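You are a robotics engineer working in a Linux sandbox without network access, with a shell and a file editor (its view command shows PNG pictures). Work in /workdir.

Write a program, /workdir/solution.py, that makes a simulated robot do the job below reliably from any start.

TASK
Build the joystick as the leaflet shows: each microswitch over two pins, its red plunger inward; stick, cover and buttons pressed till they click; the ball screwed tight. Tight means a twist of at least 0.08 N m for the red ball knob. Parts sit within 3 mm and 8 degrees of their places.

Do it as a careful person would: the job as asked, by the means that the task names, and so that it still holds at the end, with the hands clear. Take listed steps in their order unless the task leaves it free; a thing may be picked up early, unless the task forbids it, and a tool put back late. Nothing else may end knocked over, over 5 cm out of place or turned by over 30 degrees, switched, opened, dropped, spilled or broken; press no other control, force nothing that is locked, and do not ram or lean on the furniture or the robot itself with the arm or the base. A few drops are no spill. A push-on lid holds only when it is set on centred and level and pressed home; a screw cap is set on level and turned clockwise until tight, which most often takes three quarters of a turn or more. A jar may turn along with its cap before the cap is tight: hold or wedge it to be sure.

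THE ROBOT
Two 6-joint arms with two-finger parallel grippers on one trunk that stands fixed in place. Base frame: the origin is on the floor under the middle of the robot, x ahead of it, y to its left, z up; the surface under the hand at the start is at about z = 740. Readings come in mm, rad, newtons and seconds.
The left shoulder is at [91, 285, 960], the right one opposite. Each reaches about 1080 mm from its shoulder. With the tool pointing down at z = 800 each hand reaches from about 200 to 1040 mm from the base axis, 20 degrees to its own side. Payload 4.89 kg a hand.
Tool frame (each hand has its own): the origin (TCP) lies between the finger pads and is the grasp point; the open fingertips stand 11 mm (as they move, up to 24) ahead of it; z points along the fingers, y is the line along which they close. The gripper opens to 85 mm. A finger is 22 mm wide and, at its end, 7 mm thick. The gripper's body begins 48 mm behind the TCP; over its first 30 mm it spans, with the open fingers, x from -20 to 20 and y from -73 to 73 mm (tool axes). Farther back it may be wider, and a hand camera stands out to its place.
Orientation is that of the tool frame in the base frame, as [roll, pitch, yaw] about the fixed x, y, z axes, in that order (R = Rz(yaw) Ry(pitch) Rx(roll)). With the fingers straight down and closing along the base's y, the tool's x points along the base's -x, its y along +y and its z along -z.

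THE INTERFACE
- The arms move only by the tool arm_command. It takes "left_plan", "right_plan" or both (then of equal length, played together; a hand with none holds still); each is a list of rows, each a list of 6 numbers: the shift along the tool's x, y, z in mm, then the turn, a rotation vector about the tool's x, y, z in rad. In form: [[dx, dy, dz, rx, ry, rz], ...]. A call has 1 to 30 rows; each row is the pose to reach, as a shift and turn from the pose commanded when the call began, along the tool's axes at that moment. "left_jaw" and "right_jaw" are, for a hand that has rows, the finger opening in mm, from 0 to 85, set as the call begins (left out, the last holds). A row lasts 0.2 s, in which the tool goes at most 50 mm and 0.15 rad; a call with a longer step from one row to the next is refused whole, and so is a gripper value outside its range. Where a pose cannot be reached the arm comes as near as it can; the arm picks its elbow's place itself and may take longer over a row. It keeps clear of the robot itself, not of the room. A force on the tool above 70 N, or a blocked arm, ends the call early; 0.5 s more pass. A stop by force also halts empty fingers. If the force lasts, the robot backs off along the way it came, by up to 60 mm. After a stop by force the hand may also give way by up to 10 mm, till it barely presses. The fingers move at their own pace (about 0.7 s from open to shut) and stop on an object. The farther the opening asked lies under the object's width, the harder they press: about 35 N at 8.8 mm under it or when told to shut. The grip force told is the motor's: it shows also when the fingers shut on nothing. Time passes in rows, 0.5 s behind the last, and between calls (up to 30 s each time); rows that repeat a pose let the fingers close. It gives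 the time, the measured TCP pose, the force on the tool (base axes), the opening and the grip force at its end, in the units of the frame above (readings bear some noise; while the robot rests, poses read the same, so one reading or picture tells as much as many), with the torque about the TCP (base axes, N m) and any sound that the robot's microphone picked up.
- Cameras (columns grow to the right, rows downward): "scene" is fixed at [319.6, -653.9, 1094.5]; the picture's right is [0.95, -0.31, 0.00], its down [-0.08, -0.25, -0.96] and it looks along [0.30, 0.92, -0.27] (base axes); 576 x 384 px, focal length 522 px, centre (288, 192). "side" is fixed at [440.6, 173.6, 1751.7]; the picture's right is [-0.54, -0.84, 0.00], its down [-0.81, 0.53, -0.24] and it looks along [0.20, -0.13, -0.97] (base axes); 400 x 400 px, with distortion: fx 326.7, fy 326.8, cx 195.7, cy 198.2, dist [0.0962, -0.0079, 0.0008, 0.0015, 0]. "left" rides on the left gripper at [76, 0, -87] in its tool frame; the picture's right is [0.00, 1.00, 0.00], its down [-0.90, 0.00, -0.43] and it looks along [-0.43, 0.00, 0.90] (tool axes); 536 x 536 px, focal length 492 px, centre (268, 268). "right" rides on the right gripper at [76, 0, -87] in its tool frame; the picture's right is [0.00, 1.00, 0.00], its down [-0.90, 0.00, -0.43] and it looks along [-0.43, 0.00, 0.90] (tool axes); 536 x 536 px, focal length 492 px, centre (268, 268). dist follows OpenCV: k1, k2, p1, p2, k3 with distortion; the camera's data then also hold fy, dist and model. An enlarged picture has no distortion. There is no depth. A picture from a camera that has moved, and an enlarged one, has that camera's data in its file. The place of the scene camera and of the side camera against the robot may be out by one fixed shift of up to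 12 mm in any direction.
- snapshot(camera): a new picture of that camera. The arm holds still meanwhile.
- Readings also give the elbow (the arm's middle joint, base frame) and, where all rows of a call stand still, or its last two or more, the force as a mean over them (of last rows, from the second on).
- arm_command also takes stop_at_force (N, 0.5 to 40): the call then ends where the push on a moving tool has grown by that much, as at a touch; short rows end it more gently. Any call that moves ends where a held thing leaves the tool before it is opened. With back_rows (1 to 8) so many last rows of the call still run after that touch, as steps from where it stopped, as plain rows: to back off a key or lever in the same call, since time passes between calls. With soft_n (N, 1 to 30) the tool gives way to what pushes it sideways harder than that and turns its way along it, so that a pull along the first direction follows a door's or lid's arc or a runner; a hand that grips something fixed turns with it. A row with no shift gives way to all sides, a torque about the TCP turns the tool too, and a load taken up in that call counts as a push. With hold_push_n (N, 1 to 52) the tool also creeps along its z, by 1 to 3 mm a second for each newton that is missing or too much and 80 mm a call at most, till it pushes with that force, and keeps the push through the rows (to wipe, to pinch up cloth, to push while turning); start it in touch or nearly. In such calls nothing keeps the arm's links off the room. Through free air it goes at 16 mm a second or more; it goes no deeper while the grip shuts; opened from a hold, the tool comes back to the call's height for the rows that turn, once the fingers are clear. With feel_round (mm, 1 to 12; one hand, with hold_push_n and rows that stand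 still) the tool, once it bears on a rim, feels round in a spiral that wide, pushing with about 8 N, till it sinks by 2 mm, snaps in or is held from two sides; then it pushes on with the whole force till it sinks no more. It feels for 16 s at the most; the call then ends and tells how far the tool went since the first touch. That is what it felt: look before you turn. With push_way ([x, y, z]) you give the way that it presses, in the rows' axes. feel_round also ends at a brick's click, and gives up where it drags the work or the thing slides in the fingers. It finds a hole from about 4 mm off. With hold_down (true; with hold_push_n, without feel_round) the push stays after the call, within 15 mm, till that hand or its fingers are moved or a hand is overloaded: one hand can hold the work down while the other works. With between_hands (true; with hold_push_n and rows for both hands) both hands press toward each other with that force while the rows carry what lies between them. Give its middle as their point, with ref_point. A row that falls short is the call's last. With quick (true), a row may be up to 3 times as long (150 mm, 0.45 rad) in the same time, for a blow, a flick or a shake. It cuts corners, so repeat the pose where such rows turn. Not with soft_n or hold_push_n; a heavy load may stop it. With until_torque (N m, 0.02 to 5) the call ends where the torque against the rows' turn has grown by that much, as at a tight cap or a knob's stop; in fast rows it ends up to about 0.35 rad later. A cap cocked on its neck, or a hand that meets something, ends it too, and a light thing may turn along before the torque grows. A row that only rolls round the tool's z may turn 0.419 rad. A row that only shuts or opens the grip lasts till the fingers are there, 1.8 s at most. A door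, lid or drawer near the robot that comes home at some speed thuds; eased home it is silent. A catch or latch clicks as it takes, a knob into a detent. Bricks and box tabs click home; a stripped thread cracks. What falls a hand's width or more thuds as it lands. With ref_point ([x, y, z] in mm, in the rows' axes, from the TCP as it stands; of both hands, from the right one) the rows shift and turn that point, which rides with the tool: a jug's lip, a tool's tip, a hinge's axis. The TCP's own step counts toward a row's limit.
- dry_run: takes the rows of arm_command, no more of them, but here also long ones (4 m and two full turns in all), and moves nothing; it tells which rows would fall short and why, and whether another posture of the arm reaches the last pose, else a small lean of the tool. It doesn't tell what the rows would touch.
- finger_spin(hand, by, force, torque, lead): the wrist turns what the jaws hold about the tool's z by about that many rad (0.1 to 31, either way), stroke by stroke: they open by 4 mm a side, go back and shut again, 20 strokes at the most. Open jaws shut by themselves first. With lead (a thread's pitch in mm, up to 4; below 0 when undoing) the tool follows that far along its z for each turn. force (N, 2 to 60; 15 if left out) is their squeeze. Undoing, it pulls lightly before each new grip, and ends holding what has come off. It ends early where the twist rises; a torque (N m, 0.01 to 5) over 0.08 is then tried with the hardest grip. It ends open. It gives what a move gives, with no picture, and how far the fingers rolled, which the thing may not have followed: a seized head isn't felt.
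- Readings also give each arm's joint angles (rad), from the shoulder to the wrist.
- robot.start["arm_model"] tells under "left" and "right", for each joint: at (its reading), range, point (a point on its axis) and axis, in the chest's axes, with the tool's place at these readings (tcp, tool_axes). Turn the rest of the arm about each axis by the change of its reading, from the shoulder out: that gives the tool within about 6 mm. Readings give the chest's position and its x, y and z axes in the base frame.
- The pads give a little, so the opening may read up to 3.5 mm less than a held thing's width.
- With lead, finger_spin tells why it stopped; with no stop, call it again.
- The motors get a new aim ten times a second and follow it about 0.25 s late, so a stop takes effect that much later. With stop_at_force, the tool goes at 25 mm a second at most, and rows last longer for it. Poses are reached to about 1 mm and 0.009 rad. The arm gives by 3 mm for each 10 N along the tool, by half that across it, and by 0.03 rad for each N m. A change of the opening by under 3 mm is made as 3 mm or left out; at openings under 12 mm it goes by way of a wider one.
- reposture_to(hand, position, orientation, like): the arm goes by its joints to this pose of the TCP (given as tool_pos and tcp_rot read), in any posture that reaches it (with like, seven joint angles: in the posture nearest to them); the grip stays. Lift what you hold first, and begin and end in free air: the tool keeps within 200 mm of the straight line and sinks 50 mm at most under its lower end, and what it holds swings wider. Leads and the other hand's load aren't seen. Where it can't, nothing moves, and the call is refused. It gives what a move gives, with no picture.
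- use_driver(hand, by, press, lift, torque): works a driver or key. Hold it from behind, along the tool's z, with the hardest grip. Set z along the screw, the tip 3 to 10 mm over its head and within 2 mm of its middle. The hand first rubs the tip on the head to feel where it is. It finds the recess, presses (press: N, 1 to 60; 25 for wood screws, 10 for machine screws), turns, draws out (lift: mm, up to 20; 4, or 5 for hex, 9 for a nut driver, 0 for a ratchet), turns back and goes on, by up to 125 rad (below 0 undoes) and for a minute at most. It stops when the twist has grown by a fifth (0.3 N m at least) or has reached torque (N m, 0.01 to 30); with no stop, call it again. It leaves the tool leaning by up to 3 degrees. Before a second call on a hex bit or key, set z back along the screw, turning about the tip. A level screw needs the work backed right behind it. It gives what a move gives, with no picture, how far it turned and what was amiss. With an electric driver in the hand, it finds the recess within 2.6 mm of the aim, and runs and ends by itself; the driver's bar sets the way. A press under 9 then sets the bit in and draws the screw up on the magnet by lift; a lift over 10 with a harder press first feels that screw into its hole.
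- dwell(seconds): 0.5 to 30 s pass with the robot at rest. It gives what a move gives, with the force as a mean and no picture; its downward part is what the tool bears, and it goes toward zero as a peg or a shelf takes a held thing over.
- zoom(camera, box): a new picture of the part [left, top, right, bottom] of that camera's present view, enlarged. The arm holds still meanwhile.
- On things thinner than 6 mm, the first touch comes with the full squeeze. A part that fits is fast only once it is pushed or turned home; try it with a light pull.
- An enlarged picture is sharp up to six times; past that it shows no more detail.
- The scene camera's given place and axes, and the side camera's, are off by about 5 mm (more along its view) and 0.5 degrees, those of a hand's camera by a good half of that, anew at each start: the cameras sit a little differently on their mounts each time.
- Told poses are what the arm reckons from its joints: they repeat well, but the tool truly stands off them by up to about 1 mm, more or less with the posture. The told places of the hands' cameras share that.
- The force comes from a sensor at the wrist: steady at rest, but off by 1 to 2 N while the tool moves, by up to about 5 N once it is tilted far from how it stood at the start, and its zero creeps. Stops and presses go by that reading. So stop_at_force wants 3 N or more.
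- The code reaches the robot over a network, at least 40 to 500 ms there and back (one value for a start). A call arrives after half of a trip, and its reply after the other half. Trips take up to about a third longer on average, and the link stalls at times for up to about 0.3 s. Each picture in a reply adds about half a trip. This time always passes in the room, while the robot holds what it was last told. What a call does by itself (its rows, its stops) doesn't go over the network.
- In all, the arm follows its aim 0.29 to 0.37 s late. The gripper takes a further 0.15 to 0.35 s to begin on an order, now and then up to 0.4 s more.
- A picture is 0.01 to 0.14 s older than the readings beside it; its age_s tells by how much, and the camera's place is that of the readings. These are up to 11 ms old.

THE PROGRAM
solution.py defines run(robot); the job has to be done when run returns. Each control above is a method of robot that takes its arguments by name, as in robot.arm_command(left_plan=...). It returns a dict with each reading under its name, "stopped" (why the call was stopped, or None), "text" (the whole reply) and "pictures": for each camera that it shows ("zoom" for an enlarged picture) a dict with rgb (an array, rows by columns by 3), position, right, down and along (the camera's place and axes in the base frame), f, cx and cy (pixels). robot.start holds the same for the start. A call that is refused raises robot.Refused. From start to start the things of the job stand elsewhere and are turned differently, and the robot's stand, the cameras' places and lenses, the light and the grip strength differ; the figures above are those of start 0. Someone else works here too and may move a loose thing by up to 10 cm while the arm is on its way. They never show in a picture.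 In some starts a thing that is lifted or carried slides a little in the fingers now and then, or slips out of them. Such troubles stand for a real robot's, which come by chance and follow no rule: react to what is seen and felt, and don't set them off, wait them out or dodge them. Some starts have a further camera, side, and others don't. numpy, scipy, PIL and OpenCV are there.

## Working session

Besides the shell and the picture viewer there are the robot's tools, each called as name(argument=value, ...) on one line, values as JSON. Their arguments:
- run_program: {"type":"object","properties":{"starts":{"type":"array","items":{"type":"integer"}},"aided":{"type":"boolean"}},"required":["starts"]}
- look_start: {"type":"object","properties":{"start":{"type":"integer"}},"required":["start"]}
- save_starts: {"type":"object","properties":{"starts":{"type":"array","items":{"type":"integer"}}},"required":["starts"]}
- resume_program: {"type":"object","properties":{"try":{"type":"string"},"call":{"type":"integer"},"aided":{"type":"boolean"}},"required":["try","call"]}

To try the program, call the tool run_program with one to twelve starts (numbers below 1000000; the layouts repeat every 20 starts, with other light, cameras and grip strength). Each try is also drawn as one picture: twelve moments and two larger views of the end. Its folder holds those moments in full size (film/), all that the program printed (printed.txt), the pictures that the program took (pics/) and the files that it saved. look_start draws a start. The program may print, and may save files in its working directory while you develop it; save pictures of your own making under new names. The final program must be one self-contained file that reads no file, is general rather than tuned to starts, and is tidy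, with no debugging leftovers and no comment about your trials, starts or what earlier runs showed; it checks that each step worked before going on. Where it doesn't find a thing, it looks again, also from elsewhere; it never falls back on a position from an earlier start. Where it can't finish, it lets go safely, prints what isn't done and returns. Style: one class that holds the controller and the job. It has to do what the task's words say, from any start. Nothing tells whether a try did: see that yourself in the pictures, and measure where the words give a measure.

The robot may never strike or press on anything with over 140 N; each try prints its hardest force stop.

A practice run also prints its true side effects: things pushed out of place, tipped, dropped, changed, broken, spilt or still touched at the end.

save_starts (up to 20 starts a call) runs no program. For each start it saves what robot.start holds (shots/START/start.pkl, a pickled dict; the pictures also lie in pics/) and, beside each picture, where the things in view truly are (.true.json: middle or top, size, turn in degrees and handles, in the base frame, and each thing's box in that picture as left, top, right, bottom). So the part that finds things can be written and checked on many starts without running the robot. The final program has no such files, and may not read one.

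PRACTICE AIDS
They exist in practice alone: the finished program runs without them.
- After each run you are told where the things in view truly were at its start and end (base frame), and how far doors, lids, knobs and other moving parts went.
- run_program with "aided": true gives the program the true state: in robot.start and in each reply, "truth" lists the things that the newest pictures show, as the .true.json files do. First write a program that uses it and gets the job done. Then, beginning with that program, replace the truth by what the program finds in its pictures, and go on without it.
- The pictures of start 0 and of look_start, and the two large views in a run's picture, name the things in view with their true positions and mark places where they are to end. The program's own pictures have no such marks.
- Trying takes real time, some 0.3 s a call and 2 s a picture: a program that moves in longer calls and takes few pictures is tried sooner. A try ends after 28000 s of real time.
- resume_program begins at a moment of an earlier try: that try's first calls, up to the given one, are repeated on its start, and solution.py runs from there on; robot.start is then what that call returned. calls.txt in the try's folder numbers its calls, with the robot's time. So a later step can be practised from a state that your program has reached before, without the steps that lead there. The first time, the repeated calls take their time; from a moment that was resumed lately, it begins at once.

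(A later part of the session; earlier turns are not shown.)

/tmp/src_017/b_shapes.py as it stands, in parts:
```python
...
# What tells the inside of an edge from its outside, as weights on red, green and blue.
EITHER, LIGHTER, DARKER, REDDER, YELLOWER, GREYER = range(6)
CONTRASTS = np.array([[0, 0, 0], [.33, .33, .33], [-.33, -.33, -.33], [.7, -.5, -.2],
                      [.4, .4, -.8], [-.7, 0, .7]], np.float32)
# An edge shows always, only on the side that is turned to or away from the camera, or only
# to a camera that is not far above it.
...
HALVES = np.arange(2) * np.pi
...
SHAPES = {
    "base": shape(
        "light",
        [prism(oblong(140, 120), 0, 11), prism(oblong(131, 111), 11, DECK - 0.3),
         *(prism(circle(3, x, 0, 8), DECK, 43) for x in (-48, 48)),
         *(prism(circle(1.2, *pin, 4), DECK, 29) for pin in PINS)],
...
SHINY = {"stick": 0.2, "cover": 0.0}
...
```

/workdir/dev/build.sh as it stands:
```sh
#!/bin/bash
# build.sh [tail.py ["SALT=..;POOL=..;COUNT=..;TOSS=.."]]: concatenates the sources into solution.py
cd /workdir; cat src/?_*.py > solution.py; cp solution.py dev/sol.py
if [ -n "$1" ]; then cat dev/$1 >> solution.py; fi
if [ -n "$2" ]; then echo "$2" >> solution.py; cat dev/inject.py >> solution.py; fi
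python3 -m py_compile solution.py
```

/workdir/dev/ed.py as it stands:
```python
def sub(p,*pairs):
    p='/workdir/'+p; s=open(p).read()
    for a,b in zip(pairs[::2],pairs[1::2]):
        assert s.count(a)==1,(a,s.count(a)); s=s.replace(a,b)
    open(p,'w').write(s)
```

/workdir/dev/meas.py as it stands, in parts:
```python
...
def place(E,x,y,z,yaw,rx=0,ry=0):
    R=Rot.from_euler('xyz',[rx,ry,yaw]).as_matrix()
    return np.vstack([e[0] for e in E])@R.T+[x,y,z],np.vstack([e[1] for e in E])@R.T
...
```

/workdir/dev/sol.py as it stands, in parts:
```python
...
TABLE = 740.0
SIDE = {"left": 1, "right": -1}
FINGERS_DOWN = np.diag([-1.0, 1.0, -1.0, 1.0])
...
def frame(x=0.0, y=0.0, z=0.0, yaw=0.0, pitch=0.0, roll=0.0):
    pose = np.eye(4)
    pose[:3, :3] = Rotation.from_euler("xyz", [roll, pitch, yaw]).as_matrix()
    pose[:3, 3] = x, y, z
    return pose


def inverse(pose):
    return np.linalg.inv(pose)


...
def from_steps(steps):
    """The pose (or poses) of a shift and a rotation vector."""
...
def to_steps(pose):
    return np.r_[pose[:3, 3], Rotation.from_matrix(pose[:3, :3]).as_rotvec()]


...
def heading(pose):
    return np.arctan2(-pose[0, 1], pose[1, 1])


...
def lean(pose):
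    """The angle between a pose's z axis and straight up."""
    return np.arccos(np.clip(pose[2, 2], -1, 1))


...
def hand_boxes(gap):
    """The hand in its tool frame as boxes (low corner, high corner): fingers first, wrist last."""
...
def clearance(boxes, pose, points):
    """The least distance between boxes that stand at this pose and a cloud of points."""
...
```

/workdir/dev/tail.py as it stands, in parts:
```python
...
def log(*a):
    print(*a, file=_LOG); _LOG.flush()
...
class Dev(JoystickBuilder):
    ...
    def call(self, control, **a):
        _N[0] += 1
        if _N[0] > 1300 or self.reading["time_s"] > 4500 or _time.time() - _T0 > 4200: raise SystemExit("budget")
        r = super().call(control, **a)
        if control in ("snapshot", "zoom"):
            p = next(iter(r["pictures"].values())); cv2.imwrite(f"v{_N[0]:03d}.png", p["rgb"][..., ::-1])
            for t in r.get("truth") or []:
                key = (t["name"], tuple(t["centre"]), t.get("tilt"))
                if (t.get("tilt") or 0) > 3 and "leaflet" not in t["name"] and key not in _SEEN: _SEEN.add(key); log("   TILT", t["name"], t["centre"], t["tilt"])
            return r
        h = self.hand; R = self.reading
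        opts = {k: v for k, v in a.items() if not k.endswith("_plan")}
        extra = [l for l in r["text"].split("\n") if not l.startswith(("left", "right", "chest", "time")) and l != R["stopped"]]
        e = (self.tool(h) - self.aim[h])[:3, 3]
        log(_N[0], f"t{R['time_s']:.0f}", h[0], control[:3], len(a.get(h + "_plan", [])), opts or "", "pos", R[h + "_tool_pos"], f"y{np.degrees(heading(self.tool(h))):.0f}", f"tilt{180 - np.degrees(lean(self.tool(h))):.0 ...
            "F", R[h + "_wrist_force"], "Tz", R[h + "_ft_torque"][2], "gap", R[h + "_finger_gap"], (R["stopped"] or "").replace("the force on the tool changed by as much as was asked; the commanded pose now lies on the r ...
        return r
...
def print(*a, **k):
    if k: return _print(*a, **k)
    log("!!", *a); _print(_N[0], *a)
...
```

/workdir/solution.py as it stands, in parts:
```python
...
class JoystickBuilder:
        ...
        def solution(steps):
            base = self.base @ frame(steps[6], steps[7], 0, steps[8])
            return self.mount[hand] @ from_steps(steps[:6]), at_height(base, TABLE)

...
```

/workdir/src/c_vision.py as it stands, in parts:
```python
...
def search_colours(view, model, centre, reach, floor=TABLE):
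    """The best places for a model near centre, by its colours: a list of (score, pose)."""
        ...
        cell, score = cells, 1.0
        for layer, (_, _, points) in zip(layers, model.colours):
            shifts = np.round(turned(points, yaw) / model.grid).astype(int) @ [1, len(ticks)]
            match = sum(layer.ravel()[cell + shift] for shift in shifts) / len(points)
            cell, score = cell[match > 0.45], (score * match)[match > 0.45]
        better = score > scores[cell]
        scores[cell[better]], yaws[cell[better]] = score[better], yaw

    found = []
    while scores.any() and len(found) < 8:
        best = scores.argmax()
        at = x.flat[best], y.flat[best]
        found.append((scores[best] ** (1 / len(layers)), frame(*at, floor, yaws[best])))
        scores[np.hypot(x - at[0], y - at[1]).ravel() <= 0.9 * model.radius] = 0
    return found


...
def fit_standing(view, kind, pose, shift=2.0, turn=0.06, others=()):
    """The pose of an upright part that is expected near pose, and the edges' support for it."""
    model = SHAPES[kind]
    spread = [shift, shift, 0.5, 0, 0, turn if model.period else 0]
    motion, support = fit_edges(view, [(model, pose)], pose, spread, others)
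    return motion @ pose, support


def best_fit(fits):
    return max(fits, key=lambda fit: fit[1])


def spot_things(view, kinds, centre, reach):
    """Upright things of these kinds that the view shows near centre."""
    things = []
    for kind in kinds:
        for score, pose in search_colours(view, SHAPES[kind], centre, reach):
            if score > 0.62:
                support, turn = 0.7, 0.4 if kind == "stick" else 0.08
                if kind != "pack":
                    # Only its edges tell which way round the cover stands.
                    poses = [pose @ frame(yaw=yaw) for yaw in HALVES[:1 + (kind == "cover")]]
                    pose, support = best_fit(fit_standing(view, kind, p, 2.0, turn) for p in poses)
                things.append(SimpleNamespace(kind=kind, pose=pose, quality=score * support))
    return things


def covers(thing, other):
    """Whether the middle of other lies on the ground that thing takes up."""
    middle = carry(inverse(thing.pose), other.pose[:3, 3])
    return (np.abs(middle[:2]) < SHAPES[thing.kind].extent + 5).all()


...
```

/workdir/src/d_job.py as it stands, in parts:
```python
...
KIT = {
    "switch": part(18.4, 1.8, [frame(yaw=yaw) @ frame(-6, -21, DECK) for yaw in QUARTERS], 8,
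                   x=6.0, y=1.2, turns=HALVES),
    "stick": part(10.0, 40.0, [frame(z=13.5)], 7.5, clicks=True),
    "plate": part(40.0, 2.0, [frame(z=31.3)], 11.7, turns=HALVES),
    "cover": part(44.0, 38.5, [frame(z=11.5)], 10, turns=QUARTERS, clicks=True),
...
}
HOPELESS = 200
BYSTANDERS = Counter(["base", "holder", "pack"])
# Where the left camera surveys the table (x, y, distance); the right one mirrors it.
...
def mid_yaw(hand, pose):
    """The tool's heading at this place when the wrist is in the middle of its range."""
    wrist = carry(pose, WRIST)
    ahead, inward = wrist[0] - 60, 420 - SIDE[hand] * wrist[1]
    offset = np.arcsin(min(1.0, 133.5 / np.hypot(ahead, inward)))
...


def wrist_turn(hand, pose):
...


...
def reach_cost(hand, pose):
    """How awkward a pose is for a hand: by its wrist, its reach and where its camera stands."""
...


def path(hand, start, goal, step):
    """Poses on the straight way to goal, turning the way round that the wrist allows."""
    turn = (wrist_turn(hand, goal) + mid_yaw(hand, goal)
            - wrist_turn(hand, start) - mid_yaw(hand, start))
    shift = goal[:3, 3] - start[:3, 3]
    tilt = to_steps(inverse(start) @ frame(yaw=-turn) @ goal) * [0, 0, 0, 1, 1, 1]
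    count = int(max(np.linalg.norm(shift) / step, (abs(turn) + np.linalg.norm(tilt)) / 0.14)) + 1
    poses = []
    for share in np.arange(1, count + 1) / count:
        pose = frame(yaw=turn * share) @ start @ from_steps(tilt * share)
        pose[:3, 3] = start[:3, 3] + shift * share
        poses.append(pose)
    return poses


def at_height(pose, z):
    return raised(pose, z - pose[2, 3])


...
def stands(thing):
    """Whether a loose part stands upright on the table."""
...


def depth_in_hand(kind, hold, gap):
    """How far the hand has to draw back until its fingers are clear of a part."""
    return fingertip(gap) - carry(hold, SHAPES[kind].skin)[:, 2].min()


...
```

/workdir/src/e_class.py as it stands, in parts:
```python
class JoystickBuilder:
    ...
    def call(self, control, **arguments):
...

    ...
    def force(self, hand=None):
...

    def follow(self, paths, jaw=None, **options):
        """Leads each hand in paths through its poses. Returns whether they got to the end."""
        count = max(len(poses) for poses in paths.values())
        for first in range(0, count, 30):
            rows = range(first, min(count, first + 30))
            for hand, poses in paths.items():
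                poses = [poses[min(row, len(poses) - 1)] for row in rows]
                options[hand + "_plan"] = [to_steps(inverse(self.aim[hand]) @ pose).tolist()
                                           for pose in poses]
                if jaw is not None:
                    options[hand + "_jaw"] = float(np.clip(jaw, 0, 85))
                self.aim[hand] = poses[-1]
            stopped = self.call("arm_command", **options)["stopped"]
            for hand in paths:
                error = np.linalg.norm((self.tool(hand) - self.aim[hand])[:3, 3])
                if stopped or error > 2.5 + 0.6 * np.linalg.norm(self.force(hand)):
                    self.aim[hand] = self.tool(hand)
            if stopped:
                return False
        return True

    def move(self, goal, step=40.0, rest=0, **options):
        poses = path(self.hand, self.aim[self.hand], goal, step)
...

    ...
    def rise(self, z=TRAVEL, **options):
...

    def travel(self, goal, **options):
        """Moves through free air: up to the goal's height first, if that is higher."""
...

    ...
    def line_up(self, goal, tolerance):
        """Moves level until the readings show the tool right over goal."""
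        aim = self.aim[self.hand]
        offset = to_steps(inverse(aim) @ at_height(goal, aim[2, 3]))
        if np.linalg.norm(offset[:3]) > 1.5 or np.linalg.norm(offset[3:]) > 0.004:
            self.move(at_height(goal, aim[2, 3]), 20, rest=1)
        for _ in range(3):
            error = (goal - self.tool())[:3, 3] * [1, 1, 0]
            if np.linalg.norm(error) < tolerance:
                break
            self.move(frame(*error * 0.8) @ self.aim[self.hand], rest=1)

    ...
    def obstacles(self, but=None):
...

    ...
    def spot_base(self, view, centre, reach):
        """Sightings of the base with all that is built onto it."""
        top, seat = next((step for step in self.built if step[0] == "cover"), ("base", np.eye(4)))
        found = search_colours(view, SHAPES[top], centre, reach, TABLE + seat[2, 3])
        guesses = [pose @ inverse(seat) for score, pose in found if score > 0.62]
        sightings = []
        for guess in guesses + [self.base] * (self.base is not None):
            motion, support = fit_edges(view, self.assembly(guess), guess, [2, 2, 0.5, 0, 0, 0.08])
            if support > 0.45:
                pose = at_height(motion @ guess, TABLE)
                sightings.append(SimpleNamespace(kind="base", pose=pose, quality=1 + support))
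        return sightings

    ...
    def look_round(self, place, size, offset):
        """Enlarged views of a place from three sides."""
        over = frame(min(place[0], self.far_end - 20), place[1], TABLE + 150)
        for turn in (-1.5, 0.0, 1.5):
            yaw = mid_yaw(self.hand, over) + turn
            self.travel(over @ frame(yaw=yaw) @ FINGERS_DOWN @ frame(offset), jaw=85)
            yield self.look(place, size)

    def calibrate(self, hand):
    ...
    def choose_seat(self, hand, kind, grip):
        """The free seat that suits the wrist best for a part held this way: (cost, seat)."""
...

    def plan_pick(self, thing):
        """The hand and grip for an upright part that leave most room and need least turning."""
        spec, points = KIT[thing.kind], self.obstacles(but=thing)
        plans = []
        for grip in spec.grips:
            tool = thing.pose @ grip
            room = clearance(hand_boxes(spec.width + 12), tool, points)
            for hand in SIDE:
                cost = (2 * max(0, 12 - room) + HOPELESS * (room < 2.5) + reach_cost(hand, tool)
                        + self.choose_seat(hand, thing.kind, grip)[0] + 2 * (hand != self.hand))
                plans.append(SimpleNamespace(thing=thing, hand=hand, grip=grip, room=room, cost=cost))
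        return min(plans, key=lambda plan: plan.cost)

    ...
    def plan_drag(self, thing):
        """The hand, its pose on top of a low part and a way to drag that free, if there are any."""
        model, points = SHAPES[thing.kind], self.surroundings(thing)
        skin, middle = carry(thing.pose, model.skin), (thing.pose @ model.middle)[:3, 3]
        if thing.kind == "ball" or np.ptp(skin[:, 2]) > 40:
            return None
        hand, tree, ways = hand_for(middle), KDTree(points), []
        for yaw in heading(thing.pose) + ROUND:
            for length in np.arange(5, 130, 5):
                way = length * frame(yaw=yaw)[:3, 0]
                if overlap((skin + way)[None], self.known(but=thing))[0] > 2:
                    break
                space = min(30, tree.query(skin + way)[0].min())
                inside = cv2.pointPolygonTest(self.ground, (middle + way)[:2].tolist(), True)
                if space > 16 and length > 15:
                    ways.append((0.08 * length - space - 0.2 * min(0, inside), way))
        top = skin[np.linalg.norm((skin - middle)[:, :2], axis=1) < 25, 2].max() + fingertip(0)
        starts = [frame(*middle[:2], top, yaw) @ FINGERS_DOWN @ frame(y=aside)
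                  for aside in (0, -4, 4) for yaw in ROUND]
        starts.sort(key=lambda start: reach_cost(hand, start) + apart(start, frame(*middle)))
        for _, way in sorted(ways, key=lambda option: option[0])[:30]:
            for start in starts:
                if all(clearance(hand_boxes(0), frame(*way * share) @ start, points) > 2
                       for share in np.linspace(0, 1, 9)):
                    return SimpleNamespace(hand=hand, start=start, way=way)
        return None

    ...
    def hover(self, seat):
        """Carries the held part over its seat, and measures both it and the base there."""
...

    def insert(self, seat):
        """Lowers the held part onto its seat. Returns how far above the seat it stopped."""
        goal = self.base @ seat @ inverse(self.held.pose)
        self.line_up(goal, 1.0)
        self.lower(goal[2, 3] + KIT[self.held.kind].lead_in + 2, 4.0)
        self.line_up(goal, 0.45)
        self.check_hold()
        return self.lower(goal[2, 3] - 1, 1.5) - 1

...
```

```bash
cd /workdir/dev; cat rv.py; sed -n 1,60p off.py; for f in ../runs/0{16,18,20}_start*/log.txt; do awk '/-- fetch \[.ball/{b=1} b&&/base 11/{printf "%s ",$NF}' $f; echo -n "| "; done
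```

```text
"""rv.py run start n... : overlays of the recorded fits"""
from off import *
import sys
def recs(run,start): return pickle.load(open(f'/workdir/runs/{run}_start{start}/fits.pkl','rb'))
def rview(run,start,r):
    rgb=cv2.imread(f"/workdir/runs/{run}_start{start}/v{r['n']:03d}.png")[...,::-1].copy()
    return make_view(dict(rgb=rgb,f=r['f'],cx=r['centre'][0]+.5,cy=r['centre'][1]+.5),r['tool'],inverse(r['tool'])@r['camera'],r['gap'],r['wood'])
def P(l): return [(SHAPES[k],p) for k,p in l]
if __name__=='__main__':
    ims=[]; run,start=sys.argv[1:3]; R=recs(run,start)
    for a in sys.argv[3:]:
        if ':' in a: run,start=a.split(':'); R=recs(run,start); continue
        im=None
        for r in R:
            if r['n']==int(a):
                v=rview(run,start,r); im=draw(v,[(m,r['M']@p) for m,p in P(r['parts'])],r['held'],P(r['others']),im,(255,255,0) if r['held'] else (0,255,0))
        if im is None: im=cv2.imread(f"/workdir/runs/{run}_start{start}/v{int(a):03d}.png")
        cv2.putText(im,f'{start}:{a}',(4,16),0,.6,(0,255,255),1); ims.append(im)
    sheet(ims,'/tmp/m.png',min(3,len(ims)),1 if len(ims)<=6 else .8)
import json,pickle,numpy as np,cv2,time,glob
import sol
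from sol import *
NOM=np.eye(4); NOM[:3,:3]=np.c_[[0,1,0],[-.9031,0,-.4294],[-.4294,0,.9031]]; NOM[:3,3]=[76.3,0,-87]
def told(pic):
    T=np.eye(4); T[:3,:3]=np.c_[pic['right'],pic['down'],pic['along']]; T[:3,3]=pic['position']; return T
def toolof(r,h): return frame(*r[h+'_tool_pos'],*r[h+'_tcp_rot'][::-1])
def load(name):
    d=json.load(open(name+'.json')); p={k:(np.array(v) if isinstance(v,list) else v) for k,v in d.items()}
    p['rgb']=cv2.imread(name+'.png')[...,::-1].copy(); return p
def viewof(pic,r,h,e=np.zeros(6),wood=None):
    tool=toolof(r,h); return make_view(pic,tool,inverse(tool)@told(pic)@from_steps(e),r[h+'_finger_gap'],wood if wood is not None else wood_colour(pic['rgb']))
def draw(view,parts,held=False,others=(),im=None,col=(0,255,0)):
    if im is None:
        im=(255*(view.rgb[...,::-1]/255.)**.6).astype(np.uint8).copy()
        cs,_=cv2.findContours(view.hidden,cv2.RETR_LIST,cv2.CHAIN_APPROX_NONE); cv2.drawContours(im,cs,-1,(255,128,0),1)
    if parts:
        P,T,C=visible_edges(view,parts,others,held)
        if len(P):
            u,n=outward(view,P,T); sc=view.f/np.linalg.norm(P.mean(0)-view.camera[:3,3]); tol=max(1,.2*sc); off=edge_offsets(view,u,n,C,1.5*tol)
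            for q,o in zip(u,off): cv2.circle(im,(int(q[0]*16),int(q[1]*16)),14,col if abs(o)<tol else (0,0,255),-1,cv2.LINE_AA,4)
    return im
def sheet(ims,out,cols=4,scale=1):
    ims=list(ims)
    while len(ims)%cols: ims.append(ims[0]*0)
    a=np.vstack([np.hstack(ims[i:i+cols]) for i in range(0,len(ims),cols)])
    cv2.imwrite(out,cv2.resize(a,None,fx=scale,fy=scale,interpolation=cv2.INTER_AREA))
NAMES={'joystick base':'base','microswitch':'switch','yellow gate plate':'plate','white dust washer':'washer','steel stick':'stick','joystick cover':'cover','red fire button':'button','red ball knob':'ball','pink stick holder':'holder','black memory pack':'pack'}
def truth(s):
    T={}
    for f in glob.glob(f'/workdir/shots/{s%20}/pics/*.true.json'):
        for t in json.load(open(f))['things']:
            if t['name'] in NAMES:
                k=NAMES[t['name']]; P=frame(*t['centre'][:2],740,np.radians(t['yaw']))@{'switch':frame(3.5,-1.2),'base':frame(0,-2)}.get(k,np.eye(4))
                T[(k,tuple(t['centre']))]=(k,P)
    return list(T.values())
0.86 | 0.76 | | 0.69 | | | 0.77 | 0.78 | 0.84 | 0.82 | | 0.68 | 0.80 | 0.79 | 0.69 0.73 0.72 0.69 0.72 0.73 0.67 0.70 0.72 0.69 | 0.88 | 0.70 | 0.67 | 0.74 | 0.77 | 
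```

```bash
cd /workdir/dev; OMP_NUM_THREADS=1 python3 rv.py 020 11 434 435 628
```

```text
(no output)
```

View /tmp/m.png

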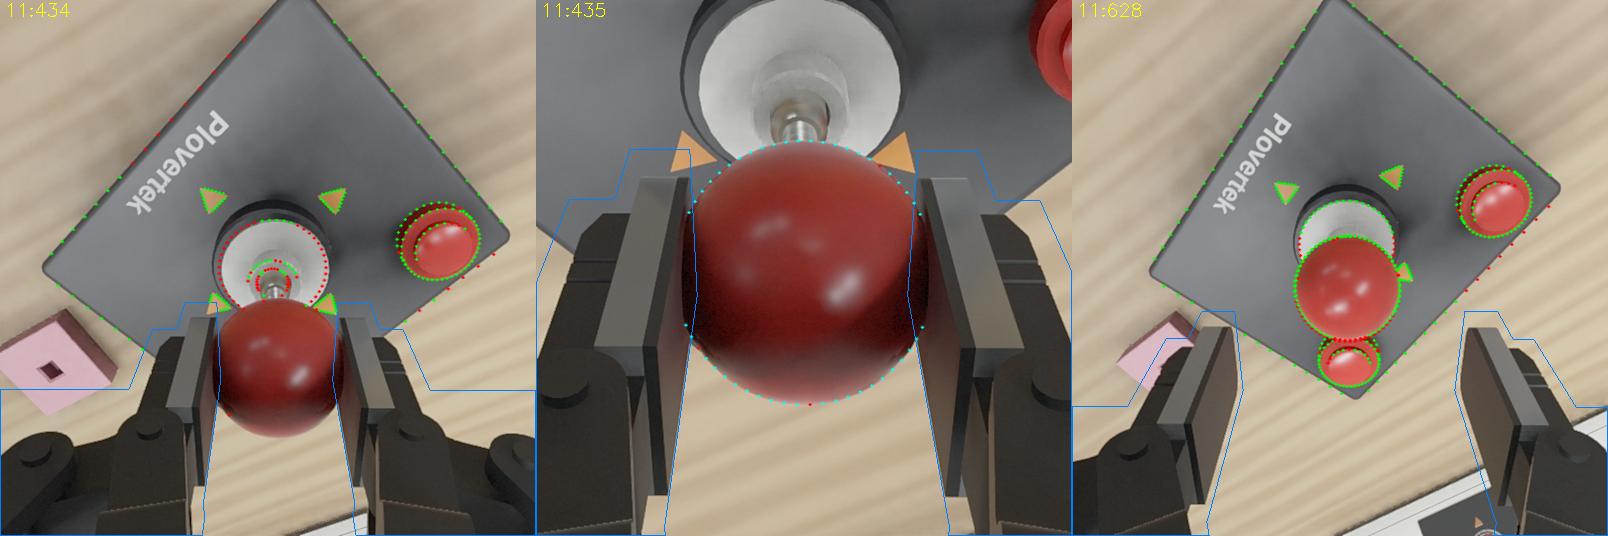

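```bash
cd /workdir; python3 - <<'E'
import glob,re,collections,numpy as np
D=collections.defaultdict(list)
for f in sorted(glob.glob('runs/0[012][0-9]_start*/log.txt')):
    if int(f[5:8])<9: continue
    k=None
    for l in open(f):
        m=re.match(r"-- fetch \['(\w+)",l)
        if m: k=m.group(1)
        m=re.match(r"   -> insert (\S+)",l)
        if m and k: D[k].append(float(m.group(1)))
for k,v in D.items():
    print(k,len(v),sorted(collections.Counter(np.round(v).astype(int).tolist()).items()))
E
```

```text
switch 200 [(-1, 3), (0, 180), (1, 2), (3, 2), (7, 2), (8, 7), (9, 2), (10, 2)]
stick 39 [(5, 1), (6, 33), (7, 5)]
plate 37 [(-1, 1), (0, 36)]
cover 40 [(1, 24), (2, 13), (6, 1), (7, 1), (13, 1)]
button 60 [(0, 17), (1, 43)]
washer 28 [(0, 27), (1, 1)]
ball 35 [(4, 1), (5, 25), (8, 3), (9, 6)]
```

```bash
cd /workdir; python3 - <<'E'
import glob,re,collections,numpy as np
for f in sorted(glob.glob('runs/0[012][0-9]_start*/log.txt')):
    if int(f[5:8])<9: continue
    k=None; seq=[]
    for l in list(open(f))+["-- fetch ['end"]:
        m=re.match(r"-- fetch \['(\w+)",l)
        if m:
            if len(seq)>1 or (seq and k=='switch' and seq[0]>1.5): print(f[5:-8],k,seq)
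            k=m.group(1); seq=[]
        m=re.match(r"   -> insert (\S+)",l)
        if m and k: seq.append(float(m.group(1)))
E
```

```text
012_start1 switch [7.57, 7.88, 7.97, 7.7]
012_start1 switch [7.87, 7.75, 7.62, 8.69]
012_start19 button [0.91, 0.67]
012_start27 switch [9.52, 9.36, 2.59, 2.79]
014_start8 cover [7.24, 1.46, 1.53]
015_start8 switch [6.7, 0.14]
016_start24 cover [13.37, 1.92]
016_start30 switch [6.81, 0.39]
020_start11 ball [9.11, 8.58, 8.64]
020_start11 ball [8.76, 8.47, 8.38]
020_start11 ball [8.82, 8.78, 8.47]
020_start37 switch [10.04]
```

```bash
cd /workdir; grep -B16 -A8 "insert 10.04" runs/020_start37/log.txt | cut -c1-185; grep -B8 -A4 "missed the cover" runs/020_start37/log.txt | cut -c1-185;  sed -n 108,136p runs/020_start37/log.txt | cut -c1-170
```

```text
41 t91 l arm 17  pos [450.3, 479.6, 1000.1] y-0 tilt0 err [0.3, -0.4, 0.1] F [0.2, -0.3, -0.1] Tz 0.0 gap 60.8  
42 t95 r arm 14 {'right_jaw': 50.0} pos [739.4, -159.8, 870.1] y89 tilt0 err [-0.2, -0.3, 0.1] F [0.0, -0.6, -0.4] Tz -0.01 gap 50.4  
   fit 43 switch 1  [0.79 -1.61 -0.23 | -0.000 -0.000 -0.085] sup 1.00
44 t97 r arm 1 {'right_jaw': 30.4} pos [740.5, -155.0, 870.1] y89 tilt0 err [0.3, -0.4, 0.1] F [0.0, -0.7, -0.1] Tz 0.0 gap 30.2  
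45 t99 r arm 6  pos [740.2, -155.2, 782.7] y89 tilt0 err [-0.0, -0.6, -0.2] F [-0.2, -0.2, 0.1] Tz -0.02 gap 30.2  
   fit 46 switch 1  [-0.64 0.12 0.13 | -0.000 0.000 0.001] sup 0.99
47 t102 r arm 6 {'stop_at_force': 6.0} pos [740.1, -155.0, 766.4] y89 tilt0 err [-0.1, -0.4, -0.0] F [-0.2, -0.4, -0.1] Tz -0.01 gap 30.2  
48 t104 r arm 1 {'right_jaw': 8.399999999999999} pos [740.1, -155.0, 766.3] y89 tilt0 err [-0.1, -0.4, -0.1] F [-0.3, -0.4, 0.1] Tz -0.01 gap 18.4  
49 t105 r arm 3  pos [739.9, -155.1, 820.1] y89 tilt0 err [-0.3, -0.5, 0.5] F [0.1, -0.2, -0.8] Tz -0.04 gap 18.4  
50 t109 r arm 15  pos [627.3, -88.9, 819.7] y-10 tilt0 err [0.4, -0.8, 0.1] F [0.1, -0.1, -0.3] Tz 0.0 gap 18.4  
   fit 52 switch 1 held [-0.11 0.15 0.79 | 0.000 -0.032 -0.008] sup 0.97
   fit 51 base 2  [0.22 0.06 0.09 | 0.000 0.000 -0.005] sup 0.78
-- insert [] wall 80
53 t112 r arm 2  pos [627.6, -88.9, 819.8] y-11 tilt2 err [0.2, -0.3, 0.2] F [-0.2, -0.6, -0.5] Tz -0.03 gap 18.4  
54 t114 r arm 6 {'stop_at_force': 6.0} pos [627.4, -88.7, 798.5] y-11 tilt2 err [0.0, -0.1, 0.0] F [-0.1, -0.5, -0.1] Tz -0.01 gap 18.0  
55 t114 r arm 8 {'stop_at_force': 6.0} pos [627.5, -88.7, 798.5] y-11 tilt2 err [0.1, -0.1, 11.0] F [0.2, -0.2, -0.1] Tz 0.0 gap 8.3 stopped in row 1 (right hand): the held thing left t
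   -> insert 10.04
56 t116 r arm 2  pos [627.8, -88.8, 820.5] y-11 tilt2 err [0.4, -0.2, 0.0] F [-0.2, -0.2, -0.6] Tz -0.02 gap 8.3  
!! Mishap: the switch slipped out.
57 t117 r arm 2  pos [627.1, -89.0, 869.8] y-11 tilt2 err [-0.3, -0.4, -0.2] F [-0.2, 0.1, -0.6] Tz -0.02 gap 8.3  
58 t120 r arm 11 {'left_jaw': 85.0, 'right_jaw': 85.0} pos [576.7, -203.4, 1149.1] y-0 tilt15 err [0.8, 0.0, 0.1] F [0.9, -0.5, -0.6] Tz -0.06 gap 85.3  
61 t132 r arm 7 {'left_jaw': 85.0, 'right_jaw': 85.0} pos [449.0, -133.5, 1031.5] y-0 tilt15 err [0.7, -0.5, 0.4] F [1.4, -0.3, -0.5] Tz -0.01 gap 85.3  
64 t140 r arm 9 {'left_jaw': 85.0, 'right_jaw': 85.0} pos [719.0, -132.8, 1030.4] y-0 tilt15 err [0.7, 0.2, -0.7] F [0.5, 0.1, -0.6] Tz -0.01 gap 85.3  
67 t151 r arm 11 {'left_jaw': 85.0, 'right_jaw': 85.0} pos [459.3, -333.4, 1031.3] y-0 tilt15 err [1.0, -0.4, 0.2] F [0.7, 0.2, -0.5] Tz -0.01 gap 85.3  
70 t158 r arm 9 {'left_jaw': 85.0, 'right_jaw': 85.0} pos [719.0, -333.0, 1030.8] y-0 tilt15 err [0.7, 0.0, -0.3] F [1.0, 0.0, -0.9] Tz -0.01 gap 85.3  
PLAN cover lean 16 ('left', 44, 12, 'tilt 12')
279 t605 l arm 10 {'left_jaw': 56.0} pos [699.3, 5.8, 870.0] y15 tilt12 err [1.1, 0.9, 0.0] F [-0.3, 0.8, -0.9] Tz 0.06 gap 56.5  
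280 t606 l arm 4  pos [695.6, 1.3, 843.8] y15 tilt12 err [1.2, 0.3, -0.2] F [0.1, 0.4, -0.8] Tz 0.04 gap 56.5  
281 t608 l arm 2  pos [694.6, 1.2, 843.9] y15 tilt12 err [1.2, 0.5, -0.1] F [-0.4, 0.8, -0.4] Tz 0.05 gap 56.5  
282 t611 l arm 10 {'stop_at_force': 6.0} pos [690.9, -2.9, 817.6] y15 tilt12 err [1.5, 0.5, 0.4] F [-0.2, 0.4, -0.8] Tz 0.05 gap 56.5  
283 t612 l arm 1 {'left_jaw': 34.0} pos [690.9, -2.9, 817.5] y15 tilt12 err [1.5, 0.5, 0.3] F [-0.3, 0.1, -0.7] Tz 0.06 gap 40.3  
284 t614 l arm 1 {'left_jaw': 56.5} pos [690.9, -2.9, 817.6] y15 tilt12 err [1.5, 0.5, 0.4] F [-0.1, -0.3, -0.8] Tz 0.02 gap 57.2  
285 t616 l arm 3  pos [694.0, 1.5, 844.0] y15 tilt12 err [0.6, 0.8, -0.0] F [-0.2, -0.2, -1.0] Tz 0.01 gap 57.2  
!! Mishap: the fingers missed the cover.
286 t617 l arm 1  pos [694.2, 1.1, 870.1] y15 tilt12 err [0.8, 0.4, 0.1] F [-0.2, 0.3, -1.2] Tz 0.03 gap 57.2  
287 t620 l arm 12 {'left_jaw': 85.0, 'right_jaw': 85.0} pos [573.1, 198.9, 1147.7] y0 tilt15 err [0.1, -0.4, 0.6] F [0.2, 0.4, -1.4] Tz 0.04 gap 85.3  
   TILT joystick cover [684.0, -9.0, 783.0] 17
290 t628 r arm 7 {'left_jaw': 85.0, 'right_jaw': 85.0} pos [448.8, -133.5, 1031.4] y0 tilt15 err [0.5, -0.5, 0.3] F [1.1, 0.2, -0.6] Tz -0.02 gap 85.3  
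-- check_seated ['switch'] wall 180
98 t214 r arm 4 {'right_jaw': 60.0} pos [650.1, -72.1, 870.1] y80 tilt0 err [0.4, -0.2, 0.1] F [-0.2, -0.5, -0.9] Tz 0.0 gap 60.8  
   fit 99 base 4  [-0.02 -0.15 -0.02 | 0.000 0.000 -0.000] sup 0.87
   fit 99 switch 1  [0.08 -0.26 -0.35 | -0.003 -0.001 0.007] sup 0.91
-- fetch ['switch'] wall 182
-- shift [] wall 182
PLAN drag switch (array([ 582., -275.,  775.]), array([-20.,  -2.,  -0.])) 1s
100 t218 r arm 13 {'right_jaw': 0.0} pos [582.0, -275.5, 870.4] y0 tilt0 err [0.4, -0.5, 0.4] F [-0.1, -0.1, -0.3] Tz 0.0 gap 0.0  
101 t221 r arm 7  pos [582.0, -275.5, 790.0] y0 tilt0 err [0.4, -0.5, 0.2] F [-0.3, -0.1, 0.0] Tz -0.01 gap 0.0  
102 t224 r arm 16 {'stop_at_force': 3.0} pos [582.6, -275.5, 774.7] y0 tilt0 err [1.0, -0.5, 7.9] F [0.1, -0.1, 0.4] Tz -0.02 gap 0.0 stopped in row 14 (right hand): TOUC
103 t227 r arm 7 {'hold_push_n': 4.0} pos [562.7, -277.5, 774.5] y0 tilt0 err [1.0, -0.4, -0.2] F [0.7, -0.2, 2.4] Tz 0.0 gap 0.0  
104 t230 r arm 10  pos [561.9, -277.6, 868.6] y0 tilt0 err [-0.8, -0.1, -1.4] F [-0.3, -0.3, -0.2] Tz -0.02 gap 0.0  
105 t233 r arm 13 {'right_jaw': 85.0} pos [559.1, -237.2, 888.2] y-85 tilt0 err [-0.1, 0.5, -1.8] F [-0.4, -0.4, -0.6] Tz 0.0 gap 85.3  
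107 t237 r arm 13 {'right_jaw': 85.0} pos [522.5, -278.1, 888.5] y1 tilt0 err [-0.2, 0.1, -1.5] F [0.0, 0.3, -0.4] Tz 0.0 gap 85.3  
109 t241 r arm 13 {'right_jaw': 85.0} pos [560.7, -317.1, 888.8] y87 tilt0 err [0.1, 0.3, -1.2] F [-0.3, -0.1, -0.5] Tz -0.03 gap 85.3  
STRAY 106 switch [ 563. -278.  745.] 5s -> [ 561.8 -276.4  745.9] lean 4 sup 0.99
-- shift [] wall 203
PLAN drag switch (array([ 562., -276.,  775.]), array([-20.,  -2.,  -0.])) 1s
111 t250 r arm 13 {'right_jaw': 0.0} pos [561.2, -276.1, 868.8] y-0 tilt0 err [-0.6, 0.3, -1.2] F [0.1, 0.0, -0.2] Tz 0.02 gap 0.0  
112 t252 r arm 7  pos [560.9, -276.3, 788.5] y-0 tilt0 err [-0.9, 0.1, -1.3] F [-0.4, -0.1, -0.1] Tz -0.01 gap 0.0  
113 t254 r arm 2  pos [562.0, -276.5, 788.6] y-0 tilt0 err [-0.4, -0.1, -1.2] F [-0.2, 0.0, 0.1] Tz -0.02 gap 0.0  
114 t257 r arm 16 {'stop_at_force': 3.0} pos [562.0, -276.4, 774.7] y-0 tilt0 err [-0.4, 0.0, 7.9] F [-0.2, -0.4, -0.1] Tz -0.01 gap 0.0 stopped in row 12 (right hand): T
115 t259 r arm 7 {'hold_push_n': 4.0} pos [543.1, -278.1, 774.8] y-0 tilt0 err [0.5, 0.6, 0.1] F [1.5, -0.4, 4.0] Tz 0.0 gap 0.0  
116 t262 r arm 10  pos [542.4, -278.2, 868.5] y-0 tilt0 err [-0.7, -0.1, -1.5] F [0.1, -0.2, -0.6] Tz -0.03 gap 0.0  
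117 t266 r arm 13 {'right_jaw': 85.0} pos [538.6, -238.4, 888.6] y-85 tilt0 err [-1.0, -0.1, -1.4] F [-0.4, -0.3, -0.9] Tz 0.0 gap 85.3  
119 t270 r arm 13 {'right_jaw': 85.0} pos [502.3, -279.1, 888.6] y1 tilt0 err [-0.8, -0.3, -1.4] F [0.2, 0.2, -0.2] Tz -0.02 gap 85.3  
121 t274 r arm 13 {'right_jaw': 85.0} pos [540.2, -318.5, 888.5] y87 tilt0 err [-0.8, -0.5, -1.5] F [-0.4, -0.2, -0.9] Tz -0.01 gap 85.3  
STRAY 118 switch [ 543. -278.  745.] 5s -> [ 542.5 -278.1  745.7] lean 5 sup 0.98
123 t282 r arm 13 {'right_jaw': 50.0} pos [536.1, -280.1, 868.8] y6 tilt0 err [-0.6, -0.1, -1.2] F [-0.4, 0.1, -0.3] Tz 0.0 gap 50.0  
```

```bash
cd /workdir; python3 - <<'E'
import sys; sys.path.insert(0,'dev')
from ed import sub
sub('src/d_job.py',
'''    """Poses on the straight way to goal, turning the way round that the wrist allows."""
    turn = (wrist_turn(hand, goal) + mid_yaw(hand, goal)
            - wrist_turn(hand, start) - mid_yaw(hand, start))
''','''    """Poses on the straight way to goal, turning the way round that the wrist allows."""
    turn = (wrist_turn(hand, goal) + mid_yaw(hand, goal)
            - wrist_turn(hand, start) - mid_yaw(hand, start))
    if abs(turn) > 0.3 and min(lean(start), lean(goal)) < np.pi - 0.4:
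        # A leaning tool that swung round might meet its own arm.
        stops = [start, fingers_down(start), fingers_down(goal), goal]
        return [pose for a, b in zip(stops, stops[1:]) for pose in leg(a, b, step, turn_of(a, b))]
''')
s=open('src/d_job.py').read()
a=s.index('def path(hand'); b=s.index('def at_height')
s=s[:a]+'''def leg(start, goal, turn, step):
    """Poses on the straight way to goal, on which the tool turns so far about the vertical."""
    shift = goal[:3, 3] - start[:3, 3]
    tilt = to_steps(inverse(start) @ frame(yaw=-turn) @ goal) * [0, 0, 0, 1, 1, 1]
    count = int(max(np.linalg.norm(shift) / step, (abs(turn) + np.linalg.norm(tilt)) / 0.14)) + 1
    poses = []
    for share in np.arange(1, count + 1) / count:
        pose = frame(yaw=turn * share) @ start @ from_steps(tilt * share)
        pose[:3, 3] = start[:3, 3] + shift * share
        poses.append(pose)
    return poses


def path(hand, start, goal, step):
    """Poses on the way to goal, turning the way round that the wrist allows."""
    turn = (wrist_turn(hand, goal) + mid_yaw(hand, goal)
            - wrist_turn(hand, start) - mid_yaw(hand, start))
    if abs(turn) < 0.3 or min(lean(start), lean(goal)) > np.pi - 0.4:
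        return leg(start, goal, turn, step)
    # The tool swings round with its fingers down, as it might else meet its own arm.
    first, last = (frame(*pose[:3, 3], heading(pose)) @ FINGERS_DOWN for pose in (start, goal))
    return leg(start, first, 0, step) + leg(first, last, turn, step) + leg(last, goal, 0, step)


'''+s[b:]
open('src/d_job.py','w').write(s)
sub('src/d_job.py',
'''def depth_in_hand(''','''def grip_rooms(kind, pose, points):
    """For each grip on an upright part, how far the open hand keeps from a cloud of points."""
    return [clearance(hand_boxes(KIT[kind].width + 12), pose @ grip, points)
            for grip in KIT[kind].grips]


def depth_in_hand(''',
'''HOPELESS = 200
''','''# Where the tool aims beside the measured place of a seat, try by try.
TRIES = [(0, 0), (0, 0), (1, 0), (-1, 0), (0, 1), (0, -1)]
HOPELESS = 200
''')
sub('src/e_class.py',
'''        count = max(len(poses) for poses in paths.values())
        for first in range(0, count, 30):
            rows = range(first, min(count, first + 30))
            for hand, poses in paths.items():
                poses = [poses[min(row, len(poses) - 1)] for row in rows]
                options[hand + "_plan"] = [to_steps(inverse(self.aim[hand]) @ pose).tolist()
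                                           for pose in poses]
                if jaw is not None:
                    options[hand + "_jaw"] = float(np.clip(jaw, 0, 85))
                self.aim[hand] = poses[-1]
            stopped = self.call("arm_command", **options)["stopped"]
            for hand in paths:
                error = np.linalg.norm((self.tool(hand) - self.aim[hand])[:3, 3])
                if stopped or error > 2.5 + 0.6 * np.linalg.norm(self.force(hand)):
                    self.aim[hand] = self.tool(hand)
            if stopped:
                return False
        return True
''','''        count = max(len(poses) for poses in paths.values())
        for first in range(0, count, 30):
            rows, ends = range(first, min(count, first + 30)), {}
            for hand, poses in paths.items():
                poses = [poses[min(row, len(poses) - 1)] for row in rows]
                options[hand + "_plan"] = [to_steps(inverse(self.aim[hand]) @ pose).tolist()
                                           for pose in poses]
                if jaw is not None:
                    options[hand + "_jaw"] = float(np.clip(jaw, 0, 85))
                ends[hand] = poses[-1]
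            stopped = self.call("arm_command", **options)["stopped"]
            errors = {hand: np.linalg.norm((self.tool(hand) - end)[:3, 3])
                      for hand, end in ends.items()}
            for hand, error in errors.items():
                off = stopped or error > 2.5 + 0.6 * np.linalg.norm(self.force(hand))
                self.aim[hand] = self.tool(hand) if off else ends[hand]
            if stopped or max(errors.values()) > 8:
                return False
        return True
''',
'''        spec, points = KIT[thing.kind], self.obstacles(but=thing)
        plans = []
        for grip in spec.grips:
            tool = thing.pose @ grip
            room = clearance(hand_boxes(spec.width + 12), tool, points)
            for hand in SIDE:
                cost = (2 * max(0, 12 - room) + HOPELESS * (room < 2.5) + reach_cost(hand, tool)
                        + self.choose_seat(hand, thing.kind, grip)[0] + 2 * (hand != self.hand))
                plans.append(SimpleNamespace(thing=thing, hand=hand, grip=grip, room=room, cost=cost))
''','''        rooms = grip_rooms(thing.kind, thing.pose, self.obstacles(but=thing))
        plans = []
        for grip, room in zip(KIT[thing.kind].grips, rooms):
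            for hand in SIDE:
                cost = (2 * max(0, 12 - room) + HOPELESS * (room < 2.5) + 2 * (hand != self.hand)
                        + reach_cost(hand, thing.pose @ grip)
                        + self.choose_seat(hand, thing.kind, grip)[0])
                plans.append(SimpleNamespace(thing=thing, hand=hand, grip=grip, room=room,
                                             cost=cost))
''',
'''        for _, way in sorted(ways, key=lambda option: option[0])[:30]:
            for start in starts:
''','''        for _, way in sorted(ways, key=lambda option: option[0])[:150]:
            if stands(thing) and max(grip_rooms(thing.kind, frame(*way) @ thing.pose, points)) < 7:
                continue
            for start in starts:
''',
'''    def insert(self, seat):
        """Lowers the held part onto its seat. Returns how far above the seat it stopped."""
        goal = self.base @ seat @ inverse(self.held.pose)
''','''    def insert(self, seat, aside):
        """Lowers the held part onto its seat. Returns how far above the seat it stopped."""
        goal = self.base @ seat @ inverse(self.held.pose) @ frame(*aside)
''',
'''        for _ in range(3):
            self.hover(seat)
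            short = self.insert(seat)
''','''        for aside in TRIES:
            self.hover(seat)
            short = self.insert(seat, aside)
''')
E
grep -n "self.move(\|self.follow(\|self.travel(" src/e_class.py | wc -l; grep -n "err" dev/tail.py | head -3
```

```text
25
42:        log(_N[0], f"t{R['time_s']:.0f}", h[0], control[:3], len(a.get(h + "_plan", [])), opts or "", "pos", R[h + "_tool_pos"], f"y{np.degrees(heading(self.tool(h))):.0f}", f"tilt{180 - np.degrees(lean(self.tool(h))):.0f}", "err", e.round(1).tolist(),
```

```bash
cd /workdir; python3 - <<'E'
import sys; sys.path.insert(0,'dev')
from ed import sub
sub('src/e_class.py',
'''        over = frame(min(place[0], self.far_end - 20), place[1], TABLE + 150)
        for turn in (-1.5, 0.0, 1.5):
            yaw = mid_yaw(self.hand, over) + turn
            self.travel(over @ frame(yaw=yaw) @ FINGERS_DOWN @ frame(offset), jaw=85)
''','''        over = frame(min(place[0], self.far_end - 20), place[1], TABLE + 150)
        self.rise()
        for turn in (-1.5, 0.0, 1.5):
            yaw = mid_yaw(self.hand, over) + turn
            self.move(over @ frame(yaw=yaw) @ FINGERS_DOWN @ frame(offset), rest=2, jaw=85)
''')
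sub('dev/tail.py','''e = (self.tool(h) - self.aim[h])[:3, 3]''','''e = (self.tool(h) - self.aim[h] @ from_steps(a.get(h + "_plan", [[0] * 6])[-1]))[:3, 3]''')
E
dev/build.sh; cd dev; export OMP_NUM_THREADS=1; (DROP=1 NEAR=4 timeout 560 python3 mock.py 0 1 2 3 4 5 6 7 8 9 > /tmp/a.txt 2>&1 &  DROP=1 NEAR=8 timeout 560 python3 mock.py 10 11 12 13 14 15 16 17 18 19 > /tmp/b.txt 2>&1; wait); cat /tmp/a.txt /tmp/b.txt | grep -v "take\|slipped" | uniq -c | head -70
```

```text
      1 0 11 487 23.6
      1    drag switch [  4. -20.   0.]
      1    drag switch [-51. -21.   0.]
      1    drag plate [22. 21.  0.]
      1 1 11 687 26.8
      1 2 11 403 9.2
      1 3 11 608 31.6
      1 4 11 623 29.9
      1    drag switch [23.  9.  0.]
      1    drag switch [-20. -23.   0.]
      1    drag button [  4. -30.   0.]
      1 5 11 500 18.2
      1 6 11 654 65.0
      1    drag plate [-74.  11.   0.]
      1 7 11 442 12.9
      1    drag stick [ 15. -94.  -0.]
      1    drag button [-30.  -0.   0.]
      1 8 11 448 8.3
      1 9 11 346 9.1
      1    drag switch [ 38. -24.  -0.]
      1    drag plate [ 5. 24.  0.]
      1 10 11 579 22.4
      1    drag switch [-26.  14.   0.]
      1 11 11 417 7.5
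      1    drag switch [ 71. -23.   0.]
      1    drag switch [ -5. -19.  -0.]
      1    drag switch [-38.  33.   0.]
      1 12 11 482 12.0
      1    drag switch [24.  7.  0.]
      1 13 11 680 25.7
      1 14 11 380 13.6
      1 15 11 369 9.7
      1    drag switch [ -7. -29.  -0.]
      1    drag plate [-86.  25.   0.]
      1 16 11 809 33.1
      1    drag switch [12. 27.  0.]
      1    drag switch [-26.  54.   0.]
      1    drag switch [-12. -22.   0.]
      1    drag switch [ 3. 20.  0.]
      1 17 11 689 22.2
      1 18 11 678 32.0
      1    drag switch [ 29. -46.   0.]
      1 19 11 619 24.3
```

```bash
cd /workdir; dev/build.sh; awk 'length>100{print FILENAME":"FNR": "length": "$0}' src/*.py; python3 - <<'E'
import ast,re
s=open('/workdir/solution.py').read(); t=ast.parse(s)
names=[n.name for n in ast.walk(t) if isinstance(n,(ast.FunctionDef,ast.ClassDef))]+[x.id for n in t.body if isinstance(n,ast.Assign) for tt in n.targets for x in ast.walk(tt) if isinstance(x,ast.Name)]
names+=[a.asname or a.name for n in t.body if isinstance(n,(ast.Import,ast.ImportFrom)) for a in n.names]
print([n for n in names if len(re.findall(r'\b'+n+r'\b',s))<2])
for f in ast.walk(t):
    if isinstance(f,ast.FunctionDef):
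        st={x.id for x in ast.walk(f) if isinstance(x,ast.Name) and isinstance(x.ctx,ast.Store)}|{a.arg for a in f.args.args}
        ld={x.id for x in ast.walk(f) if isinstance(x,ast.Name) and isinstance(x.ctx,ast.Load)}
        if st-ld-{'_','self'}: print(f.name,st-ld-{'_','self'})
E
```

```text
src/c_vision.py:302: 102:         if room and new.quality > least and not any(covers(a, new) or covers(new, a) for a in things):
src/c_vision.py:336: 101:     match = np.maximum(1 - usual, colours["steel"]) + SHINY[kind] if kind in SHINY else colours[tint]
src/e_class.py:247: 104:             misfits = [to_steps(inverse(base) @ tool @ mount @ pose) for tool, pose in zip(tools, seen)]
['run', '__init__', 'YELLOWER']
```

```bash
cd /workdir; python3 - <<'E'
import sys; sys.path.insert(0,'dev')
from ed import sub
sub('src/b_shapes.py',
'''EITHER, LIGHTER, DARKER, REDDER, YELLOWER, GREYER = range(6)
CONTRASTS = np.array([[0, 0, 0], [.33, .33, .33], [-.33, -.33, -.33], [.7, -.5, -.2],
                      [.4, .4, -.8], [-.7, 0, .7]], np.float32)
''','''EITHER, LIGHTER, DARKER, REDDER, GREYER = range(5)
CONTRASTS = np.float32([[0, 0, 0], [.33, .33, .33], [-.33, -.33, -.33], [.7, -.5, -.2],
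                        [-.7, 0, .7]])
''')
sub('src/c_vision.py',
'''        if room and new.quality > least and not any(covers(a, new) or covers(new, a) for a in things):
''','''        clash = any(covers(thing, new) or covers(new, thing) for thing in things)
        if room and not clash and new.quality > least:
''',
'''    match = np.maximum(1 - usual, colours["steel"]) + SHINY[kind] if kind in SHINY else colours[tint]
''','''    match = colours[tint]
    if kind in SHINY:
        match = np.maximum(1 - usual, colours["steel"]) + SHINY[kind]
''',
'''    for kind in kinds:
        for score, pose in search_colours(view, SHAPES[kind], centre, reach):
            if score > 0.62:
                support, turn = 0.7, 0.4 if kind == "stick" else 0.08
                if kind != "pack":
                    # Only its edges tell which way round the cover stands.
                    poses = [pose @ frame(yaw=yaw) for yaw in HALVES[:1 + (kind == "cover")]]
                    pose, support = best_fit(fit_standing(view, kind, p, 2.0, turn) for p in poses)
                things.append(SimpleNamespace(kind=kind, pose=pose, quality=score * support))
''','''    for kind in kinds:
        # Colours hardly tell how the stick is turned, or which way round the cover stands.
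        turn = 0.4 if kind == "stick" else 0.08
        yaws = HALVES if kind == "cover" else [0]
        for score, pose in search_colours(view, SHAPES[kind], centre, reach):
            support = 0.7
            if kind != "pack":
                pose, support = best_fit(fit_standing(view, kind, pose @ frame(yaw=yaw), 2.0, turn)
                                         for yaw in yaws)
            things.append(SimpleNamespace(kind=kind, pose=pose, quality=score * support))
''',
'''    found = []
    while scores.any() and len(found) < 8:
        best = scores.argmax()
        at = x.flat[best], y.flat[best]
        found.append((scores[best] ** (1 / len(layers)), frame(*at, floor, yaws[best])))
''','''    found, scores = [], scores ** (1 / len(layers))
    while scores.max() > 0.62 and len(found) < 8:
        best = scores.argmax()
        at = x.flat[best], y.flat[best]
        found.append((scores[best], frame(*at, floor, yaws[best])))
''')
sub('src/e_class.py',
'''for score, pose in found if score > 0.62]''','''for _, pose in found]''',
'''            misfits = [to_steps(inverse(base) @ tool @ mount @ pose) for tool, pose in zip(tools, seen)]
''','''            misfits = [to_steps(inverse(base) @ tool @ mount @ pose)
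                       for tool, pose in zip(tools, seen)]
''')
E
dev/build.sh; awk 'length>100{print FILENAME":"FNR": "length": "$0}' src/*.py; cd dev; export OMP_NUM_THREADS=1; DROP=1 timeout 200 python3 mock.py 1 2 | tail -3; FIT=1 NOEV=1 timeout 300 python3 st.py 020 11 401 478; cd ..; dev/build.sh tail.py "SALT=1;POOL=range(11);COUNT=3;TOSS=0.35"
```

```text
   take ball left lean 140 w 34.0 tilt 14 -> tilt 70 lean 70 drop 0 [546. 190.] head 105
   take ball left lean 65 w 34.0 tilt 10 -> tilt 54 lean 1 drop 0 [588. 198.] head 103
2 11 596 28.0
401 ball [720. 148. 758.] [720.3 150.  756.2] 61 0.93
478 ball [648. 124. 758.] [647.9 124.6 756.8] 0 0.93
```

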